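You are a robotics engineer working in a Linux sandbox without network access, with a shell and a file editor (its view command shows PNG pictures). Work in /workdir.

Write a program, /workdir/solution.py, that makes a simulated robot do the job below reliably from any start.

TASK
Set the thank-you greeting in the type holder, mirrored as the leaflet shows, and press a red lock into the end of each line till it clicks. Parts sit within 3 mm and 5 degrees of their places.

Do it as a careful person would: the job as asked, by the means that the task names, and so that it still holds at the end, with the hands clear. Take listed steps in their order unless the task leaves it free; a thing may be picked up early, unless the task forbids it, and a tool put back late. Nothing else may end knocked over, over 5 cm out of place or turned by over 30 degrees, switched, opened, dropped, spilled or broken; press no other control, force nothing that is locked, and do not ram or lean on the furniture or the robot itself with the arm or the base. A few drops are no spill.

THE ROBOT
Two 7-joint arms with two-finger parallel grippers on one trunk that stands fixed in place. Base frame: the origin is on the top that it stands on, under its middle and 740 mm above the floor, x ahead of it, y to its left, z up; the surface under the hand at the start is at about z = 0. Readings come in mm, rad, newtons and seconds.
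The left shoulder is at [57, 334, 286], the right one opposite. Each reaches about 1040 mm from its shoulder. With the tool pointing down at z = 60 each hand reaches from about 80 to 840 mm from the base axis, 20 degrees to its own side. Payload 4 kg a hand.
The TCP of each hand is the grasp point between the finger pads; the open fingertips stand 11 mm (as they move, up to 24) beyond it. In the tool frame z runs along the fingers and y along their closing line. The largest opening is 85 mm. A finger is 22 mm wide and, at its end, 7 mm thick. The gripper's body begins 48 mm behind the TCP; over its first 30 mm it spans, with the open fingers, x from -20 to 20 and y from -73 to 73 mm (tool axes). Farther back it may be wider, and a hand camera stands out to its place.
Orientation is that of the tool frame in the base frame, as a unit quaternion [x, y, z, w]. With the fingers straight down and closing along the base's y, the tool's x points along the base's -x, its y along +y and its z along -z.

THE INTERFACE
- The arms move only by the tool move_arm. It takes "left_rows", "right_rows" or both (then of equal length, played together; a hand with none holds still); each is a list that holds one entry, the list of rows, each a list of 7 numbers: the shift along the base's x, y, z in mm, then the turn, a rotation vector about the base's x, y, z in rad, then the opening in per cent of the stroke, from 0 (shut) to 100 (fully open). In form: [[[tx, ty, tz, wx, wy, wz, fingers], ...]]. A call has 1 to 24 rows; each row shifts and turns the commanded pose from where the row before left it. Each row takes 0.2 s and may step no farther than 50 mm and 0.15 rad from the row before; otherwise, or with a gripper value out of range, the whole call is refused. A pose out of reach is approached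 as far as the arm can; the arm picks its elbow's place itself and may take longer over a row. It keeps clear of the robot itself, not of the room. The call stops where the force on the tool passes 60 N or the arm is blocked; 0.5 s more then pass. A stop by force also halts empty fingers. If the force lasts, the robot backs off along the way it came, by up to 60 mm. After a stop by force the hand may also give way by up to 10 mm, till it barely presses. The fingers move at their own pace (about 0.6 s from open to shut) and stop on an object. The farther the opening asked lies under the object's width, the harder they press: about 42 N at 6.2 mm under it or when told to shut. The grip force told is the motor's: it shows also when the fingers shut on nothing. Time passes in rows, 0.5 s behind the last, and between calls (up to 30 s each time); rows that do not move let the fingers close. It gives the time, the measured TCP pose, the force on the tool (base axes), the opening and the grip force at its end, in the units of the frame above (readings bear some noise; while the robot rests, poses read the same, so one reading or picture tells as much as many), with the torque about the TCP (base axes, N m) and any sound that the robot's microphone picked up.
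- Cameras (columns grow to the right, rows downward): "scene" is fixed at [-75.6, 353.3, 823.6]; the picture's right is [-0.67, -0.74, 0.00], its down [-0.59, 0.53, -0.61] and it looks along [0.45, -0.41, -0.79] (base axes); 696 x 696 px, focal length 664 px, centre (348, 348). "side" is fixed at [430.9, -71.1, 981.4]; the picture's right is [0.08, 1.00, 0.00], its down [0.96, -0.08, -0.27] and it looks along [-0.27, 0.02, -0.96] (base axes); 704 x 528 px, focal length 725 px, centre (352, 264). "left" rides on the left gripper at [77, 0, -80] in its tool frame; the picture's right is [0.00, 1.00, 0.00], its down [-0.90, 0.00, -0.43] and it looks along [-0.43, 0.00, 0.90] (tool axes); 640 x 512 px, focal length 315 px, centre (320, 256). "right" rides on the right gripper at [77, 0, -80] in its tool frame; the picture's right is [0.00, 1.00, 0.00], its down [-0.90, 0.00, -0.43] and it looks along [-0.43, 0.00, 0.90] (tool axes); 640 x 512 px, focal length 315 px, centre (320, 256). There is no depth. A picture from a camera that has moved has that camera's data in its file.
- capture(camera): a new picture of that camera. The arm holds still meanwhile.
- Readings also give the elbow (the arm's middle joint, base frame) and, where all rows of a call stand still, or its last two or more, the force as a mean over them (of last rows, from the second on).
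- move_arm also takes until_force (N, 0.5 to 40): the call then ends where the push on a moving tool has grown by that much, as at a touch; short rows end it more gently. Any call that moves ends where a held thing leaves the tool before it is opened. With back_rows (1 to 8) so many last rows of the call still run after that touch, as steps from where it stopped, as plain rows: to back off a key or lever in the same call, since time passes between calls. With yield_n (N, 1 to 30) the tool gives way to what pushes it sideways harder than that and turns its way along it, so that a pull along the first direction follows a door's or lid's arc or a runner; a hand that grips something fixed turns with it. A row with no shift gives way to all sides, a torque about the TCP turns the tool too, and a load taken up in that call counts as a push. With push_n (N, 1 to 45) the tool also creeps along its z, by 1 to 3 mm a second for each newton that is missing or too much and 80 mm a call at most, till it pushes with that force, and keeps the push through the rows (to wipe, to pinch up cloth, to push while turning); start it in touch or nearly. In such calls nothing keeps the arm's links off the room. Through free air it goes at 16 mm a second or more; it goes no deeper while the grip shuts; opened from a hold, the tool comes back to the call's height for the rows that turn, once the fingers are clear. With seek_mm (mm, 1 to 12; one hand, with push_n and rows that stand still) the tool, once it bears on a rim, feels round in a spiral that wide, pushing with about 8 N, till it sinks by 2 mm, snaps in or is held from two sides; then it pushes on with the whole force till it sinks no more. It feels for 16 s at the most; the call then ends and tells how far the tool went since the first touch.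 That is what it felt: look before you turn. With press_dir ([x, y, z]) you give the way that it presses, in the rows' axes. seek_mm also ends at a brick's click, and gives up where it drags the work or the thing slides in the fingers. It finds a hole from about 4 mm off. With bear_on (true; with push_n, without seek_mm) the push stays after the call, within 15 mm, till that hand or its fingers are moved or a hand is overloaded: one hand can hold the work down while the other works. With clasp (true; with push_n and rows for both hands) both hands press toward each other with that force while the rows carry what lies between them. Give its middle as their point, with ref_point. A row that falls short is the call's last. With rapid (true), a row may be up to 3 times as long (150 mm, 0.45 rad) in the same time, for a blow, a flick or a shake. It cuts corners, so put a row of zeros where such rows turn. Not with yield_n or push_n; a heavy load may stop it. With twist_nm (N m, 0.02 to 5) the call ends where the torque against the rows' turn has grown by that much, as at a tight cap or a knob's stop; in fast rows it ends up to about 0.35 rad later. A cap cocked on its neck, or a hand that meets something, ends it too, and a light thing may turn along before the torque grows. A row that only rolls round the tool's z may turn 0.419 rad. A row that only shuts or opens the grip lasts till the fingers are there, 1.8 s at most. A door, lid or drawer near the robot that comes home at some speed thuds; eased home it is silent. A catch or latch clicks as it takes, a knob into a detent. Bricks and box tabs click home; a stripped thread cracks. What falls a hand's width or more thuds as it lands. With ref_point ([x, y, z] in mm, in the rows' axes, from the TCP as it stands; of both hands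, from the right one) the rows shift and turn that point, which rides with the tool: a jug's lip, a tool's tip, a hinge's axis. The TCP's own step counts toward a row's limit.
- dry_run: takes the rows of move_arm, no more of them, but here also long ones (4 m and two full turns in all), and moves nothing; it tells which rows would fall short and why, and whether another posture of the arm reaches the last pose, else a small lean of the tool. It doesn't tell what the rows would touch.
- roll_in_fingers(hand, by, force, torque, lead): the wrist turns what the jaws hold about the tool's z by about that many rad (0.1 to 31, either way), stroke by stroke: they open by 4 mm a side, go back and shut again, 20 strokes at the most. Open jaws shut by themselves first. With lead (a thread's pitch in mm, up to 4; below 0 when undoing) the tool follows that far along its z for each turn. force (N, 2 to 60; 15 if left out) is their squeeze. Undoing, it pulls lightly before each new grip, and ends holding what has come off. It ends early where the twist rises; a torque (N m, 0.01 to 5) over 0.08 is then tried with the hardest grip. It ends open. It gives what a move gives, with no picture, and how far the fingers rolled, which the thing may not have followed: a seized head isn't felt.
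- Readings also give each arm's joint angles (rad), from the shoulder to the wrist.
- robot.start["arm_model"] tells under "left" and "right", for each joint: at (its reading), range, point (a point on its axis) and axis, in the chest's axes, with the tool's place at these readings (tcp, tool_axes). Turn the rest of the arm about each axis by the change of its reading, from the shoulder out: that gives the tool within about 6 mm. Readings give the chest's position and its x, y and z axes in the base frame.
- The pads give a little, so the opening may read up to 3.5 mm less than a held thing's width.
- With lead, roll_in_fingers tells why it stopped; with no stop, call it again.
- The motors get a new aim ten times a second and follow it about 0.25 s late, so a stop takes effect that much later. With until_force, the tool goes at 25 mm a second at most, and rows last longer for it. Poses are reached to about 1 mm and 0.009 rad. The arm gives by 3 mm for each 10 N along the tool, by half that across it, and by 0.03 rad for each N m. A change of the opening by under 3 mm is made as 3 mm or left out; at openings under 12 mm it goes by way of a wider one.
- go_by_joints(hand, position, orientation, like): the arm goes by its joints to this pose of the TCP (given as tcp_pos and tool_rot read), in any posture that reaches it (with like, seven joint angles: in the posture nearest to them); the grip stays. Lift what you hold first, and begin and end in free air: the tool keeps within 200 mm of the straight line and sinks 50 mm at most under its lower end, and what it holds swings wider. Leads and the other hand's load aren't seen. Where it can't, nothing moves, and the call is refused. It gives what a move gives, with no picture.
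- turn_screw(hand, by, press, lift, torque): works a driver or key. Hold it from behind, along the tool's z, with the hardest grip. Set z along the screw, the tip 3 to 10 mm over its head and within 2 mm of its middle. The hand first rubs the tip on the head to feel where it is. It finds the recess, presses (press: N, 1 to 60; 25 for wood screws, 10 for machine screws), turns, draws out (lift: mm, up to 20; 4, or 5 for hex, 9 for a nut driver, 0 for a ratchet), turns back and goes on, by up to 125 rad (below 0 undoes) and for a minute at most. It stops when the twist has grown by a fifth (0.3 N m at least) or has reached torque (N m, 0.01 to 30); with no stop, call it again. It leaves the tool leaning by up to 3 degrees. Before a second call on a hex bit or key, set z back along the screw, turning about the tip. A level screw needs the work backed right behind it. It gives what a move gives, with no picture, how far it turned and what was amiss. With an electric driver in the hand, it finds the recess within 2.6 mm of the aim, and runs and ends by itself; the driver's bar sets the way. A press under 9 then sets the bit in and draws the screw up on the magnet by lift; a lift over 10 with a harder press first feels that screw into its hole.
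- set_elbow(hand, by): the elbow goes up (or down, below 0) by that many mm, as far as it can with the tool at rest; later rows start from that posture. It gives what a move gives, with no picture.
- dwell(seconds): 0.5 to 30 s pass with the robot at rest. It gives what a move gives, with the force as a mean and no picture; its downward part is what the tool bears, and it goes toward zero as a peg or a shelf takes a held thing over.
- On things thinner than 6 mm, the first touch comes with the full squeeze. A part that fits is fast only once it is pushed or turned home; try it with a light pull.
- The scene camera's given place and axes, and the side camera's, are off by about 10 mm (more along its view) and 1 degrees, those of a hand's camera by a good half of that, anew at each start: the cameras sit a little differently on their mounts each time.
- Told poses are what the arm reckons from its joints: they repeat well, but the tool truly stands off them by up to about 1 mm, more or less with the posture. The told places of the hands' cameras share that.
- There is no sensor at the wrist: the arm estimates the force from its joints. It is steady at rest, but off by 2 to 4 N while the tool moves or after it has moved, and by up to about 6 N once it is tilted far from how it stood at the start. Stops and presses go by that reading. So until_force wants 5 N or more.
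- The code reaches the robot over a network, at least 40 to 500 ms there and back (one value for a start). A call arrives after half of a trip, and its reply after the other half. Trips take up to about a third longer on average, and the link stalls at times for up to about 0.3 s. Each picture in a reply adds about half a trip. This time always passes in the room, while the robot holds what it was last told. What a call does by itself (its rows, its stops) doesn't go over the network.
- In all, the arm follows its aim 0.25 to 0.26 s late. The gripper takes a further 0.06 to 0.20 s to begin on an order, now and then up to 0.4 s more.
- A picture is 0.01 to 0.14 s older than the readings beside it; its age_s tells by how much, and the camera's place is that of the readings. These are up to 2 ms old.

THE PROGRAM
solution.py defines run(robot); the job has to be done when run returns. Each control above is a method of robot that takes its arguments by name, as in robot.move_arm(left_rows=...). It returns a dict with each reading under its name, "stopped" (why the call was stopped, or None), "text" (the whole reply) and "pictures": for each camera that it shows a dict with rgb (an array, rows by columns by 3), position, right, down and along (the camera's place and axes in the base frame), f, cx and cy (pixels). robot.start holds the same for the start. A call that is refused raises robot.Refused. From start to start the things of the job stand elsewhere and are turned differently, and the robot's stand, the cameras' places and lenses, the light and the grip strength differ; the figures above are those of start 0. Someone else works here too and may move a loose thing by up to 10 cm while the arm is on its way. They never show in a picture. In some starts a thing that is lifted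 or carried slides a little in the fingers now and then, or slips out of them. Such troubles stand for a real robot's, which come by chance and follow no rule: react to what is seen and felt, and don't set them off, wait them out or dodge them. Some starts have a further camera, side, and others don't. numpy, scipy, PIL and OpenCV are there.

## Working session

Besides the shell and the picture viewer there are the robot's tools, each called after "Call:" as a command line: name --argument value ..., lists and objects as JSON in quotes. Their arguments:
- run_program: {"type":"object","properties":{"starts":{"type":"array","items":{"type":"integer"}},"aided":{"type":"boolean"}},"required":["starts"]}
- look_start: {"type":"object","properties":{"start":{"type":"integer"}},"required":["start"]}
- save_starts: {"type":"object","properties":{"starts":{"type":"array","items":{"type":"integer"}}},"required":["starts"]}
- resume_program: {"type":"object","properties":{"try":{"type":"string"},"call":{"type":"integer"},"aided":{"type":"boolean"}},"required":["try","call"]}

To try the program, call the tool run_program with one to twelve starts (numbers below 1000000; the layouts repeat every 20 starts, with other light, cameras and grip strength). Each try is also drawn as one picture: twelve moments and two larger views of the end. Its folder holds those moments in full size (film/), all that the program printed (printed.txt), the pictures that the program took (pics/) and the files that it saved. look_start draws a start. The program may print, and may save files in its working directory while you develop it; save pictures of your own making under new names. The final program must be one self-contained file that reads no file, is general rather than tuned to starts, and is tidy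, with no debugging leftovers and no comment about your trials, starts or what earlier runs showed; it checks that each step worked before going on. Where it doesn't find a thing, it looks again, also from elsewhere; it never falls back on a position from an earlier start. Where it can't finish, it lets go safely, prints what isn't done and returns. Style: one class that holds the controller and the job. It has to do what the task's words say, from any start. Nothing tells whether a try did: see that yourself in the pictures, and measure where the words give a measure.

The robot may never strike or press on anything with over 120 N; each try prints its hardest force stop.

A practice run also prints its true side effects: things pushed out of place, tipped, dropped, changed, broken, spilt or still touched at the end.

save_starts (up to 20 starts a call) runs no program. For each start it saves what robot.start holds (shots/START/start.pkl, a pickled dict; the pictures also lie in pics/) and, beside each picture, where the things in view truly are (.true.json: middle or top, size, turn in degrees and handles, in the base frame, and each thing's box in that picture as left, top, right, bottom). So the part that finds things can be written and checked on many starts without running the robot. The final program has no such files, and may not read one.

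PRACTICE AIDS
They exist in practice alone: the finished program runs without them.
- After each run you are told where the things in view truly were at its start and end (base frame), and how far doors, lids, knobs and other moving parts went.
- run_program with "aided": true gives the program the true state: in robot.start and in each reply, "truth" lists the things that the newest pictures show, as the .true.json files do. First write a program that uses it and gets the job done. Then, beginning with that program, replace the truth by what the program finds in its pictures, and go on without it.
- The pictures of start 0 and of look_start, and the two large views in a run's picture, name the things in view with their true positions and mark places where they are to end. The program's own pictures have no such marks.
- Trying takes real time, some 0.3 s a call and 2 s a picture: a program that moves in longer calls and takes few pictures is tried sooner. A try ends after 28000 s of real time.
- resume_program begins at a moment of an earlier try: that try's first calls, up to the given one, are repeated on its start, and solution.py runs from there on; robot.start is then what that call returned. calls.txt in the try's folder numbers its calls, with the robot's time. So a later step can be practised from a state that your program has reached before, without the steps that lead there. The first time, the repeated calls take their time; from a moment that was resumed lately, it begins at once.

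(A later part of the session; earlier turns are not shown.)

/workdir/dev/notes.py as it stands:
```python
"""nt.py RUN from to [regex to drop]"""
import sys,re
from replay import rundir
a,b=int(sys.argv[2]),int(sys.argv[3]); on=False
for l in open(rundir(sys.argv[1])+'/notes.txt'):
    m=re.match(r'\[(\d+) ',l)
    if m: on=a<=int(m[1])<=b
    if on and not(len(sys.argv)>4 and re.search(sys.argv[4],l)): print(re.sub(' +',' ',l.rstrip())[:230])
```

```bash
cd /workdir && grep -h "REFUSED\|POSTURE\|SHORT\|STOP" runs/012_start*/notes.txt | cut -c1-200; echo; python3 dev/notes.py 12.2 405 440; echo; python3 dev/notes.py 12.3 105 165; echo; python3 dev/notes.py 12.1 425 480
```

```text
[271 505s] POSTURE right [ 41.   2.  -1. 111.  -5.  49.  71.] [ 29.   3.  12. 111.  -6.  50.  72.]
[436 773s] REFUSED go_by_joints it found no way there; nothing moved
[438 774s] REFUSED go_by_joints it found no way there; nothing moved
[439 774s] REFUSED go_by_joints it found no way there; nothing moved
[440 774s] REFUSED go_by_joints it found no way there; nothing moved
[441 774s] REFUSED go_by_joints it found no way there; nothing moved
[442 774s] REFUSED go_by_joints it found no way there; nothing moved
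[443 774s] REFUSED go_by_joints it found no way there; nothing moved
[444 774s] REFUSED go_by_joints it found no way there; nothing moved
[111 262s] STOP stopped (left hand): the held thing left the tool; the commanded pose is now the measured one
[157 405s] REFUSED go_by_joints it found no way there; nothing moved
[158 405s] REFUSED go_by_joints it found no way there; nothing moved
[159 405s] REFUSED go_by_joints it found no way there; nothing moved
[160 405s] REFUSED go_by_joints it found no way there; nothing moved

[405 732s] confirm lock (259.8 185.3 11.8 y90.3 t90.2)
[405 732s] -> lock(260.2 185.9 13.0 y90.2 t90.0) s0.90 o0.88 l1.00 H
[407 735s] lower -0.7 xy [-0.1 -0. ]
[408 736s] fingers 0 25.9 [1.8, -0.2, 0.7]
[411 738s] held 1 lock(280.4 184.8 49.0 y90.3 t89.4) s0.72 o0.84 l1.00 change [0.05, -0.01, 1.14, -0.01, -0.78, 0.04]
[413 742s] lower -1.2 xy [-0.2 -0.1] touch
[414 743s] fingers 32.0 32.1 [2.7, 1.2, 0.4]
[415 744s] PLAN lock right lock (280.1 105.1 11.9 y30.2 t90.0) -> (260.0 125.1 13.0 y30.0 t90.0) pitch 0 cost 0 [0, 39, 33] [0, 40, 36]
[415 744s] fingers 32.0 32.1 [0.0, -0.2, -0.9]
[417 748s] confirm lock (280.1 105.1 11.9 y30.2 t90.0)
[417 748s] -> lock(281.1 105.5 13.0 y29.8 t90.0) s0.81 o0.83 l1.00 H
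[419 751s] lower -0.0 xy [0.4 0.4]
[420 752s] fingers 0 25.9 [1.7, 0.0, -0.2]
[423 754s] held 1 lock(258.8 124.7 48.9 y30.0 t89.8) s0.60 o0.70 l1.00 change [-1.07, 0.01, 0.98, 0.02, -0.25, -0.07]
[425 758s] lower -0.8 xy [-0. 0.3] touch
[426 759s] fingers 32.0 32.1 [1.2, 1.6, 1.8]
[427 760s] PLAN lock right lock (260.0 125.4 12.2 y30.0 t90.1) -> (260.0 125.1 16.0 y90.0 t0.0) pitch -30 cost 107 [85, -23, 143] [-44, -75, -17]
[427 760s] fingers 32.0 32.1 [1.1, 1.2, -1.5]
[431 767s] confirm lock (260.0 125.4 12.2 y30.0 t90.1)
[431 767s] -> lock(260.2 125.5 13.0 y30.5 t90.0) s0.85 o0.83 l1.00 H
[433 770s] lower -0.8 xy [0.3 0.2]
[434 772s] fingers 0 25.9 [1.3, 0.7, 0.1]
[436 773s] REFUSED go_by_joints it found no way there; nothing moved
[436 773s] PRINT Trying again: the hand did not get where it was sent.
[438 774s] REFUSED go_by_joints it found no way there; nothing moved
[438 774s] PRINT Trying again: the hand did not get where it was sent.
[439 774s] REFUSED go_by_joints it found no way there; nothing moved
[439 774s] PRINT Trying again: the hand did not get where it was sent.
[440 774s] REFUSED go_by_joints it found no way there; nothing moved
[440 774s] PRINT Trying again: the hand did not get where it was sent.

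[105 248s] confirm A (286.7 -323.8 16.4 y24.0 t0.0)
[105 248s] -> A(286.2 -323.7 16.5 y23.6 t0.0) s0.76 o0.80 l0.89 H
[107 252s] lower -0.7 xy [-0.4 -0. ]
[108 253s] fingers 0 25.9 [0.6, 1.4, 0.3]
[111 262s] STOP stopped (left hand): the held thing left the tool; the commanded pose is now the measured one
[111 262s] PRINT Trying again: the A slipped out of the fingers.
[113 265s] fingers 85.0 84.7 [0.4, 0.0, -1.5]
[115 273s] holder True holder(154.3 -115.2 -0.2 y172.4 t0.2) s0.86 o0.88 l0.00
[115 273s] last H(113.7 -151.6 16.2 y172.5 t0.1) s0.77 o0.81 l0.98 T(88.7 -148.5 16.1 y172.5 t0.1) s0.81 o0.80 l0.96
[115 273s] survey left
 N(235.5 48.4 16.3 y89.8 t0.0) s0.68 o0.69 l0.79
 lock(183.1 47.9 16.0 y90.2 t0.1) s0.65 o0.76 l1.00
[115 273s] inspect ['T', 'H'] min 9
[115 273s] search A
[115 273s] fingers 85.0 84.7 [1.0, 0.3, 0.8]
[118 286s] survey left
 border(177.6 -321.2 16.8 y-95.8 t0.3) s0.86 o0.86 l0.86
[118 286s] examine A [ 175. -198. 18.]
[118 286s] fingers 85.0 84.7 [2.6, 0.8, 1.1]
[120 291s] fingers 85.0 84.7 [-0.5, -0.4, 0.4]
[122 299s] fingers 85.0 84.7 [1.6, -0.4, 1.0]
[124 306s] => A(174.8 -198.6 18.9 y23.8 t152.5) s0.76 o0.77 l0.70 | A(174.8 -198.6 18.9 y23.8 t152.5) s0.76 o0.77 l0.70 up[0, 0, -1] lean27 A(174.3 -198.6 17.3 y122.7 t121.2) s0.26 o0.39 l0.69 up[1, 0, 0] lean31
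[124 306s] PLAN A left A (174.8 -198.6 18.9 y23.8 t152.5) -> (280.0 -169.3 14.0 y90.0 t90.0) pitch -30 cost 90 [-17, 81, -95] [42, -69, 9]
[125 314s] fingers 32.0 32.4 [1.2, 1.4, 1.4]
[128 326s] confirm A (174.8 -198.6 18.9 y23.8 t152.5)
[128 326s] -> A(175.2 -198.2 19.2 y-156.2 t152.8) s0.82 o0.87 l0.70 A(175.2 -198.2 19.2 y23.8 t152.8) s0.82 o0.87 l0.70 H [-31.76, 79.5, 19.22, 49.73, -160.81, 39.43]
[130 330s] lower -0.3 xy [-0. -0.]
[131 332s] fingers 0 0.0 [2.6, 0.1, 5.1]
[132 334s] fingers 32.0 31.9 [1.5, 0.3, 1.1]
[134 335s] last A(175.2 -198.2 19.2 y-156.2 t152.8) s0.82 o0.87 l0.70 A(175.2 -198.2 19.2 y23.8 t152.8) s0.82 o0.87 l0.70
[134 335s] survey left
[134 335s] PRINT Trying again: the fingers missed the A.
[135 338s] fingers 85.0 85.2 [1.1, 1.1, -0.1]
[137 350s] holder True holder(154.4 -115.0 -0.2 y172.4 t0.1) s0.85 o0.88 l0.00
[137 350s] last H(113.8 -151.4 16.2 y172.5 t0.1) s0.79 o0.81 l0.98 T(88.8 -148.3 16.1 y172.4 t0.1) s0.83 o0.82 l0.96
[137 350s] survey left
 N(235.7 48.6 16.3 y89.7 t0.0) s0.69 o0.73 l0.78
 lock(183.5 48.1 16.0 y91.1 t0.1) s0.63 o0.68 l1.00
[137 350s] inspect ['T', 'H'] min 9
[137 350s] search A
[137 350s] fingers 85.0 85.2 [2.5, -0.5, 0.8]
[140 362s] survey left
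 border(177.4 -321.9 16.8 y-95.6 t0.4) s0.85 o0.84 l0.84
[140 362s] examine A [ 158. -192. 18.]
[140 362s] fingers 85.0 85.2 [1.5, 1.1, -0.5]
[142 368s] fingers 85.0 85.2 [0.8, 0.1, 2.0]
[144 375s] fingers 85.0 85.2 [0.3, 1.5, 1.6]
[146 383s] => A(158.9 -191.9 13.0 y-7.8 t90.0) s0.67 o0.69 l0.68 | A(158.9 -192.0 13.0 y-7.6 t91.1) s0.67 o0.71 l0.68 up[0, -1, 0] lean1 A(158.9 -192.1 13.0 y-7.6 t89.2) s0.57 o0.63 l0.44 up[0, 1, 0] lean1
[146 383s] PLAN A left A (158.9 -191.9 13.0 y-7.8 t90.0) -> (240.0 -289.3 16.3 y180.0 t0.0) pitch -30 cost 104 [56, -15, 148] [29, -59, -1]
[147 390s] fingers 34.0 34.3 [1.3, 1.8, -0.7]
[152 398s] confirm A (158.9 -191.9 13.0 y-7.8 t90.0)
[152 398s] -> A(158.7 -191.1 13.1 y-8.4 t90.1) s0.77 o0.79 l0.85 A(158.9 -190.3 14.1 y172.0 t91.4) s0.85 o0.74 l0.35 H [-14.33, 74.93, 13.2, -1.08, -126.95, 126.9]
[154 402s] lower 0.4 xy [-0.8 -0.7]
[155 404s] fingers 0 28.3 [2.3, -0.8, 0.6]
[157 405s] REFUSED go_by_joints it found no way there; nothing moved
[157 405s] PRINT Trying again: the hand did not get where it was sent.
[158 405s] REFUSED go_by_joints it found no way there; nothing moved
[158 405s] PRINT Trying again: the hand did not get where it was sent.
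[159 405s] REFUSED go_by_joints it found no way there; nothing moved
[159 405s] PRINT Trying again: the hand did not get where it was sent.
[160 405s] REFUSED go_by_joints it found no way there; nothing moved
[160 405s] PRINT Trying again: the hand did not get where it was sent.
[164 418s] held 1 A(219.8 -249.3 74.4 y149.9 t0.2) s0.81 o0.82 l0.88 change [-0.14, 0.06, 0.29, -0.0, 0.05, -0.05]

[425 721s] confirm lock (259.6 180.3 11.7 y60.1 t90.2)
[425 721s] -> lock(260.0 181.8 13.0 y59.7 t90.0) s0.77 o0.79 l1.00 H
[427 724s] lower -0.3 xy [ 0. -0.5]
[428 725s] fingers 0 26.0 [-1.9, 0.9, 0.0]
[431 727s] held 1 lock(259.5 158.7 48.9 y60.1 t89.0) s0.73 o0.86 l1.00 change [-0.95, 0.01, 1.21, 0.03, -0.88, -0.16]
[433 730s] lower -1.0 xy [0.3 0.1] touch
[434 731s] fingers 32.0 31.5 [-0.9, 0.8, -1.0]
[435 732s] PLAN lock right lock (260.2 159.7 12.0 y60.1 t89.8) -> (260.0 159.7 16.0 y90.0 t0.0) pitch -30 cost 131 [23, -14, 167] [-40, -72, -12]
[435 732s] fingers 32.0 31.5 [-1.0, 2.3, 0.9]
[439 741s] confirm lock (260.2 159.7 12.0 y60.1 t89.8)
[439 741s] -> lock(260.7 160.4 12.9 y60.4 t90.0) s0.77 o0.80 l1.00 H
[441 744s] lower 0.1 xy [-0.5 -0. ]
[442 745s] fingers 0 26.0 [-2.6, 2.2, 0.5]
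[448 758s] held 1 lock(259.6 159.0 72.4 y90.2 t2.2) s0.75 o0.88 l1.00 change [-0.44, -0.01, 0.82, -0.02, -2.32, 0.05]
[450 761s] lower 6.9 xy [-0.2 0.7] touch
[450 761s] PRINT Trying again: something is in the way under the lock.
[453 763s] held 1 lock(239.5 160.1 74.5 y89.8 t0.2) s0.76 o0.89 l0.98 change [0.19, -0.01, 0.35, -0.03, -0.02, 0.07]
[455 766s] lower 7.5 xy [ 0.3 -0.5] touch
[455 766s] PRINT Trying again: something is in the way under the lock.
[458 768s] held 1 lock(220.2 159.8 74.4 y90.0 t0.2) s0.77 o0.90 l0.98 change [-0.44, -0.0, 0.46, -0.01, -0.17, -0.02]
[460 771s] lower 7.1 xy [ 0.1 -0.6] touch
[460 771s] PRINT Trying again: something is in the way under the lock.
[463 773s] held 1 lock(220.2 179.3 74.7 y90.1 t0.1) s0.76 o0.89 l0.99 change [0.03, -0.01, -0.01, -0.03, -0.06, 0.09]
[465 777s] lower 2.1 xy [-0.4 0.6] touch
[466 778s] fingers 32.0 31.9 [-1.6, 3.5, 2.1]
[468 780s] fingers 85.0 85.3 [-1.8, 3.2, -2.0]
[477 795s] holder True holder(235.7 -0.9 -0.1 y-178.0 t0.1) s0.80 o0.81 l0.00
[477 795s] last H(201.5 -43.8 16.1 y-177.5 t0.0) s0.87 o0.88 l0.97 T(176.5 -43.8 16.2 y-177.5 t0.0) s0.89 o0.89 l0.95
[477 795s] survey right
[477 795s] inspect ['T', 'H', 'A', 'N', 'K', 'heart', 'Y', 'O', 'U', 'heart', 'border', 'lock'] min 9
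[477 795s] PLAN lock right lock (219.6 180.1 17.9 y89.9 t0.5) -> slot pitch 0 cost 21 [0, 46, -17] [0, 30, -129]
[478 798s] fingers 32.0 32.3 [0.2, 1.7, 0.3]
[480 805s] confirm lock (219.6 180.1 17.9 y89.9 t0.5)
[480 805s] -> lock(219.7 180.2 16.1 y92.6 t0.1) s0.85 o0.86 l1.00 H
```

```bash
cd /workdir; cat dev/build.sh; wc -l dev/*.py solution.py; cat dev/p2.py | sed -n 1,420p
```

```text
#!/bin/bash
cd /workdir
if [ "$1" = final ]; then cat dev/p1.py dev/p2.py > solution.py
elif [ "$1" = drops ]; then (cat dev/p1.py dev/p2.py dev/tail.py; echo "_DROP = $2"; cat dev/drops.py) > solution.py
else cat dev/p1.py dev/p2.py dev/tail.py > solution.py; fi
python3 -c "import solution" && wc -l solution.py; rm -rf __pycache__
    30 dev/base.py
    41 dev/blk.py
    23 dev/drops.py
     7 dev/ed.py
    15 dev/fing.py
    36 dev/fit.py
    16 dev/geo.py
    60 dev/hold.py
    17 dev/kin.py
    13 dev/lg.py
     9 dev/mont.py
     8 dev/notes.py
   706 dev/p1.py
   933 dev/p2.py
    39 dev/plansim.py
    10 dev/post.py
    32 dev/replay.py
    32 dev/sift.py
    30 dev/t1.py
     9 dev/t10.py
     9 dev/t11.py
    15 dev/t2.py
    28 dev/t3.py
     8 dev/t4.py
    15 dev/t5.py
    22 dev/t6.py
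    16 dev/t7.py
     9 dev/t8.py
    18 dev/t9.py
    93 dev/tail.py
    46 dev/vw.py
  1732 solution.py
  4077 total


# ---------------------------------------------------------------- the arms

# A posture is seven joint angles, counted the same way round for both arms.
HANDS = {"left": 1, "right": -1}
SHOULDERS = {hand: np.array([60.0, 330.0 * side, 285.8]) for hand, side in HANDS.items()}
SENSES = {hand: np.array([-side, 1, side, 1, side, 1, side]) for hand, side in HANDS.items()}
UPPER_ARM, FOREARM, WRIST = 420.8, 314.4, 309.5
LIMITS = np.array([174.0, 125.0, 174.0, 144.0, 174.0, 116.0, 174.0])
PARKED = {hand: np.array([10.0 * side, -8, 0, 88, 0, 65, 0]) for hand, side in HANDS.items()}
ARM_RADIUS, POLE_RADIUS, COLUMN_RADIUS = 46.0, 20.0, 66.0


def tool_at(hand, posture):
    pose = shift(*SHOULDERS[hand])
    for axis, angle, length in zip((Z, Y, Z, Y, Z, Y, Z), posture,
                                   (0, UPPER_ARM, 0, FOREARM, 0, WRIST, 0)):
        pose = pose @ turn(axis, angle) @ shift(z=length)
    return pose @ turn(Z, 180)


def posture_for(hand, pose):
    """The posture that reaches the pose with the elbow up and the forearm least twisted."""
    arm = pose[:3, 3] - WRIST * pose[:3, 2] - SHOULDERS[hand]
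    reach = np.linalg.norm(arm)
    cosines = (arm[2] / reach, (reach ** 2 + UPPER_ARM ** 2 - FOREARM ** 2) / (2 * reach * UPPER_ARM),
               (reach ** 2 - UPPER_ARM ** 2 - FOREARM ** 2) / (2 * UPPER_ARM * FOREARM))
    slope, lift, elbow = np.degrees(np.arccos(np.clip(cosines, -1, 1)))
    wrist = turn(Y, lift - slope - elbow) @ turn(Z, -bearing(arm)) @ pose
    way = 1 if wrist[0, 2] >= 0 else -1
    return np.array([bearing(arm), slope - lift, 0, elbow, bearing(way * wrist[:, 2]),
                     way * tilt(wrist), bearing(way * wrist[2, :2] * (1, -1))])


def strain(posture):
    """How awkward a posture is; infinite where it leaves no room to move."""
    elbow, bend, roll = posture[3], abs(posture[5]), abs(posture[6])
    if elbow < 18 or (abs(posture) > LIMITS - (0, 0, 0, 0, 0, 3, 3)).any():
        return np.inf
    return 4 * max(0, elbow - 139, (40 - elbow) / 3) + 3 * max(0, 10 - bend) + max(0, roll - 145)


def effort(start, goal):
    return 0.1 * abs(goal - start).max()


def waypoints(hand, start, goal):
    """Postures between which the joints can go straight while the TCP keeps near its line."""
    first, last = tool_at(hand, start)[:3, 3], tool_at(hand, goal)[:3, 3]
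    strays = np.array([tool_at(hand, start + share * (goal - start))[:3, 3]
                       - first - share * (last - first) for share in (0.25, 0.5, 0.75)])
    if abs(strays).max() < 20 and strays[:, 2].min() > -max(3, min(first[2], last[2]) / 10 - 8):
        return [goal]
    halfway = np.clip((start + goal) / 2, 1 - LIMITS, LIMITS - 1)
    aim = frame(tool_at(hand, halfway)[:3, :3], (first + last) / 2)

    def errors(posture):
        pose = tool_at(hand, posture)
        return np.r_[(pose - aim)[:3, 3] * (1, 1, 5), 10 * rotation_between(pose, aim),
                     (posture - halfway) * (0.3, 0.3, 10, 0.3, 1, 0.3, 0.3)]

    middle = least_squares(errors, halfway, bounds=(-LIMITS, LIMITS), xtol=1e-4).x
    return waypoints(hand, start, middle) + waypoints(hand, middle, goal)


# ---------------------------------------------------------------- the hand and its grips

DOWN, CAMERA, STROKE = turn(Y, 180), np.array([77.0, 0.0, -80.0]), 85.0
BULK = [box(38, 98, -46, 46, -115, -68), box(-42, 42, -42, 42, -360, -150)]
PAD, BITE, PLAY, GAP, HOVER = 11.0, 8.0, 3.0, 2.5, 37.0
TIP_PITCH, SET_PITCH = -30, 60
LOOSELY = (4, 4, 4, 10, 10, 6)
CLICKS = ("snap", "click")


def make_slots():
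    """Every part's place in the holder, in the leaflet's order."""
    places = []
    for y, line in zip(LINE_Y, LINES):
        x = CHANNEL_X
        for kind in line:
            places.append((kind, shift(x - WIDTH[kind] / 2, y, FLOOR + BODY / 2)))
            x -= WIDTH[kind]
    places += [("lock", shift(LOCK_X, y, FLOOR + LOCK_HEIGHT / 2)) for y in LINE_Y]
    return [Record(kind=kind, pose=pose, filled=False, clicked=False) for kind, pose in places]


def raised(pose, by):
    return shift(z=by) @ pose


def hovering(pose):
    """The pose above a grip in which the hand, with what it holds, clears all the parts."""
    return raised(pose, HOVER + 0.35 * (180 - tilt(pose)))


def alike(first, second, within, angle):
    return (np.linalg.norm((first - second)[:2, 3]) < within
            and np.linalg.norm(rotation_between(first, second)) < angle)


@functools.lru_cache
def hand_points(opening):
    """Points on the gripper's edges, close together on the fingers."""
    points = []
    for middle, half in gripper_boxes(opening) + BULK:
        step = 3.5 if half[0] < 12 else 12.0
        grid = np.stack(np.meshgrid(*[np.linspace(-1, 1, int(2 * h / step) + 2) for h in half]), -1)
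        points.append(middle + half * grid[(abs(grid) == 1).sum(-1) >= 2])
    return np.vstack(points)


def cramped(hand, pose, opening):
    """Whether the arm would come too near the robot's pole or the columns under its shoulders."""
    points = apply(pose, hand_points(opening))[:, :2]
    arm = np.linspace(SHOULDERS[hand], apply(pose, -WRIST * Z), 30)[:, :2]
    gaps = [np.linalg.norm(points - shoulder[:2], axis=1).min() - COLUMN_RADIUS
            for shoulder in SHOULDERS.values()]
    gaps += [np.linalg.norm(points, axis=1).min() - POLE_RADIUS, points[:, 0].min() + 10,
             np.linalg.norm(arm, axis=1).min() - POLE_RADIUS - ARM_RADIUS]
    return min(gaps) < 0


def basis(closing, up):
    return frame(np.stack([np.cross(closing, up), closing, up], axis=1))


def make_grip(kind, up, closing, pitch, offset=0.0, bite=BITE):
    """A grip from above, in the part's own frame. A positive pitch lifts the camera."""
    half = SHAPES[kind].half
    width, top = 2 * half @ abs(closing), half @ abs(up)
    tip = max(top - bite, 1.7 + PAD * abs(np.sin(np.radians(pitch))) - top)
    pose = (basis(closing, up) @ shift(offset, 0, tip) @ DOWN @ turn(Y, pitch)
            @ shift(z=-fingertip(width)))
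    return Record(pose=pose, width=width, closing=closing, up=up, pitch=pitch)


def setting_grips(kind):
    """Grips with which a part goes into its line, clear of the part before it."""
    offset = max(0.0, 14 - WIDTH[kind] / 2 - (kind == "lock"))
    return [make_grip(kind, Z, way * Y, pitch, -way * offset, bite)
            for pitch, bite in ((0, BITE), (12, 7), (-12, 7), (24, 5.5), (-24, 5.5))
            for way in (1, -1)]


def closings(kind, up):
    return [way * axis for axis in np.eye(3) for way in (1, -1)
            if not axis @ up and SHAPES[kind].half @ axis < 20]


def moving_grips(kind, up):
    """Grips that take a part elsewhere and leave it the same way up."""
    offsets = (0, -25, 25) if kind == "border" else (0, -7, 7)
    return [make_grip(kind, up, closing, pitch, offset) for closing in closings(kind, up)
            for pitch in (0, 15, -15, 30, -30) for offset in offsets]


def tipping_grips(kind, up):
    """Slanted grips that bring a fallen part a quarter turn nearer to upright.

    The border is too long to be held by its ends, so its way leads over standing on one.
    """
    grips = []
    for closing in closings(kind, up):
        then_up = np.cross(up, closing)
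        if then_up[2] > up[2] or kind == "border" and then_up[0]:
            half = SHAPES[kind].half @ abs(then_up)
            offset = max(0.0, half - 15, 1.7 + PAD * np.sin(np.radians(SET_PITCH)) - half)
            grips.append(make_grip(kind, up, closing, TIP_PITCH, -offset))
            grips[-1].up = then_up
    return grips


def camera_over(point, height, yaw, slant, pitch):
    """The tool's pose from which the camera sees the point `slant` degrees off the vertical."""
    return (level(*point, yaw) @ shift(-height * np.tan(np.radians(slant)), 0, height)
            @ DOWN @ turn(Y, pitch) @ shift(*-CAMERA))


# ---------------------------------------------------------------- the controller and the job

class Setback(Exception):
    """A step did not work out; the job goes on from a fresh look."""


class Hopeless(Exception):
    """The job cannot be finished."""


class Typesetter:
    def __init__(self, robot):
        self.robot, self.reading = robot, robot.start
        self.hand = "left"
        self.fingers = dict.fromkeys(HANDS, STROKE)
        self.mount = dict.fromkeys(HANDS, np.eye(4))
        self.slots = make_slots()
        self.holder, self.boards = None, []
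        self.loose, self.doubtful = [], []
        self.held, self.misses, self.trouble_spots = None, [], []
        self.clicked = self.unsure = False

    # ------------------------------------------------------------ moving

    def tool(self):
        rotation = Rotation.from_quat(self.reading[self.hand + "_tool_rot"]).as_matrix()
        return frame(rotation, self.reading[self.hand + "_tcp_pos"])

    def posture(self):
        return np.degrees(self.reading[self.hand + "_joint angles"]) * SENSES[self.hand]

    def opening(self):
        return self.reading[self.hand + "_grip_width"]

    def load(self):
        return self.reading[self.hand + "_ft_force"][2]

    def take_in(self, reading):
        """Notes a move's reply, and tells whether the arm went all the way."""
        self.reading = reading
        self.clicked |= any(sound in str(reading.get("heard")) for sound in CLICKS)
        if self.held and self.opening() < self.held.width - 4:
            kind, self.held = self.held.kind, None
            raise Setback(f"the {kind} slipped out of the fingers")
        return not reading["stopped"]

    def play(self, steps, **options):
        """Plays steps, each a shift and a turn, until one is stopped."""
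        fingers = 100 * self.fingers[self.hand] / STROKE
        rows = [[*map(float, step), fingers] for step in steps]
        calls = ({self.hand + "_rows": [rows[i:i + 24]]} for i in range(0, len(rows), 24))
        return all(self.take_in(self.robot.move_arm(**call, **options)) for call in calls)

    def move(self, goal, stride=20.0, **options):
        """A short, straight way."""
        tool = self.tool()
        rotation = rotation_between(tool, goal)
        count = int(max(distance(tool, goal) / stride, np.linalg.norm(rotation) / 4)) + 1
        step = np.r_[(goal - tool)[:3, 3], np.radians(rotation)] / count
        return self.play([step] * count, **options)

    def go_by_joints(self, posture):
        pose = tool_at(self.hand, posture)
        try:
            return self.take_in(self.robot.go_by_joints(
                hand=self.hand, position=pose[:3, 3].tolist(),
                orientation=Rotation.from_matrix(pose[:3, :3]).as_quat().tolist(),
                like=np.radians(posture * SENSES[self.hand]).tolist()))
        except self.robot.Refused:
            return False

    def travel(self, goal):
        """A longer way through free air; going by the joints keeps the elbow up."""
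        postures = waypoints(self.hand, self.posture(), posture_for(self.hand, goal))
        if not all(map(self.go_by_joints, postures)):
            self.misses.append(goal)
            raise Setback("the hand did not get where it was sent")

    def settle(self, goal):
        for _ in range(3):
            tool = self.tool()
            if distance(tool, goal) > 0.5 or np.linalg.norm(rotation_between(tool, goal)) > 0.35:
                self.move(goal)

    def lower(self, goal, beyond=0.0, force=8):
        """Goes down to the goal or a touch, and tells how far above the goal that was."""
        self.move(raised(goal, -beyond), 4.5, until_force=force)
        return self.tool()[2, 3] - goal[2, 3]

    def rise_to(self, z):
        if self.tool()[2, 3] < z - 1:
            self.move(raised(self.tool(), z - self.tool()[2, 3]))

    def set_fingers(self, opening):
        if opening != self.fingers[self.hand]:
            self.fingers[self.hand] = opening
            self.play([np.zeros(6)])

    def park(self):
        self.rise_to(120)
        goal = tool_at(self.hand, PARKED[self.hand])
        if distance(self.tool(), goal) > 10:
            self.travel(goal)

    def use(self, hand):
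        if hand != self.hand:
            self.park()
            self.hand = hand

    # ------------------------------------------------------------ what stands where

    def in_holder(self, slot):
        return Record(kind=slot.kind, pose=self.holder.pose @ slot.pose)

    def seated(self, without=None):
        return [self.in_holder(slot) for slot in self.slots if slot.filled and slot is not without]

    def things(self, without=None):
        things = self.boards + self.loose + self.seated(without)
        things += [self.holder] if self.holder else []
        if self.held and without is not self.held:
            things.append(Record(kind=self.held.kind, pose=self.tool() @ inverse(self.held.grip)))
        return [thing for thing in things if thing is not without]

    def solids(self, without=None):
        return solids_of(self.things(without))

    def on_holder(self, point):
        return (abs(apply(inverse(self.holder.pose), point)[:2]) < (HOLDER_X, HOLDER_Y)).all()

    def floors(self, point):
        """The heights on which a part might rest at this point."""
        if self.on_holder(point):
            return [self.holder.pose[2, 3] + z for z in (FLOOR, RAIL, FLOOR + BODY + RELIEF)]
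        for board in self.boards:
            if (abs(apply(inverse(board.pose), point)[:2]) < (BOARD_X, BOARD_Y)).all():
                return [BOARD_FLOOR]
        return [0.0] if len(self.boards) == 2 else [0.0, BOARD_FLOOR]

    def bounds(self):
        """The corners of the space that the job's things take up."""
        if not self.holder:
            return np.array([AREA[0], AREA[2], 0]), np.array([AREA[1], AREA[3], 0])
        corners = np.vstack([box_corners(*solid) for solid in self.solids(self.held)])
        return corners.min(0), corners.max(0)

    def trespass(self, pose, bounds):
        """How far the hand reaches to where the leaflet, other things or walls may stand."""
        low, high = bounds
        x, y, z = apply(pose, hand_points(32)).T
        behind = np.minimum(x - high[0] - 20 - z / 2, 290 - z)
        beside = np.minimum(np.maximum(y - high[1], low[1] - y) - 20, 50 - z)
        walls = np.maximum(x - AREA[1] - 60, abs(y) - AREA[3] - 30)
        return max(0, 2 * behind.max(), beside.max(), 2 * walls.max())

    def cost_of(self, hand, pose, bounds, opening=32):
        """How ill a pose suits a hand; infinite if it cannot go there."""
        cost = max(strain(posture_for(hand, one)) for one in (pose, hovering(pose)))
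        if cost == np.inf or cramped(hand, pose, opening):
            return np.inf
        misses = sum(alike(pose, miss, 5, 8) for miss in self.misses)
        return cost + 3 * self.trespass(pose, bounds) + 150 * misses

    # ------------------------------------------------------------ looking

    def look(self):
        picture = self.robot.capture(camera=self.hand)["pictures"][self.hand]
        return make_view(picture, self.mount[self.hand], self.tool(), self.opening())

    def look_at(self, point, height, yaw=0.0, slant=0.0, hands=None, pitches=None):
        """A view of the point, with the camera turned as nearly to `yaw` as suits the arm."""
        bounds, options = self.bounds(), []
        height = max(height, bounds[1][2] - point[2] + 115)
        for hand, change, pitch in itertools.product(hands or [self.hand], range(-180, 180, 15),
                                                     pitches or [13.5 - slant]):
            pose = camera_over(point, height, yaw + change, slant, pitch)
            options.append((self.cost_of(hand, pose, bounds, STROKE) + 0.6 * abs(change)
                            + 0.5 * abs(pitch) + 50 * (hand != self.hand), hand, pose))
        cost, hand, pose = min(options, key=lambda option: option[0])
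        if cost > 250:
            return None
        self.use(hand)
        if not self.held:
            self.set_fingers(STROKE)
        self.travel(pose)
        return self.look()

    def spot_holder(self, view, slack):
        """The holder as the view shows it, wherever it stands; None if it does not."""
        guesses = holder_guesses(view) + ([self.holder.pose] if self.holder else [])
        inside = solids_of(slot for slot in self.slots if slot.filled)
        fits = [fit([view], "holder", guess, [(guess @ pose, half) for pose, half in inside], slack)
                for guess in guesses]
        return max((one for one in fits if one.support > 0.6), key=lambda one: one.support,
                   default=None)

    def find_holder(self, slack=(8, 8, 0.7, 0.1, 0.1, 3)):
        side = HANDS[self.hand]
        spots = [(self.holder.pose[:2, 3], 220)] if self.holder else []
        spots += [((250, 30 * side), 340), ((200, -100 * side), 260), ((250, 130 * side), 260),
                  ((300, -30 * side), 260), ((250, -230 * side), 300), ((250, 280 * side), 300)]
        for point, height in spots:
            view = self.look_at((*point, 0), height, 20 * side)
            found = view and self.spot_holder(view, slack)
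            if found:
                self.holder = found
                return view
        raise Setback("the holder is not to be seen")

    def track_holder(self, view):
        """Brings the holder's pose up to date, if the view shows it where it was."""
        found = fit([view], "holder", self.holder.pose, self.solids(self.holder),
                    (3, 3, 0.7, 0.1, 0.1, 2))
        if found.support > 0.5:
            self.holder = found
        return found.support > 0.5

    def calibrate(self):
        """Finds how the camera truly sits on the hand, from views all round the holder."""
        loosely, sightings = (10, 10, 12, 1.5, 1.5, 2), []
        self.mount[self.hand] = np.eye(4)
        views = [self.find_holder(loosely)]
        middle = np.r_[self.holder.pose[:2, 3], RAIL]
        azimuth = bearing(middle - SHOULDERS[self.hand])
        for turned, slant, aside in ((45, 28, 55), (135, -8, -55), (225, 28, 55), (315, -8, -55)):
            yaw = azimuth + turned * HANDS[self.hand]
            views.append(self.look_at(middle + aside * turn(Z, yaw)[:3, 1], 175, yaw, slant))
        for view in filter(None, views):
            found = self.spot_holder(view, loosely)
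            if found:
                found = fit([view], "holder", found.pose, [], loosely, (2, 1.5))
                sightings.append((view.told, inverse(view.camera) @ found.pose))

        def errors(values):
            holder = inverse(level(*values[6:8], 0, values[8]))
            gaps = [holder @ told @ twist(values[:6]) @ seen for told, seen in sightings]
            return np.concatenate([np.r_[gap[:3, 3] / 0.5, rotation_between(np.eye(4), gap) / 0.2]
                                   for gap in gaps])

        if len(sightings) < 4:
```

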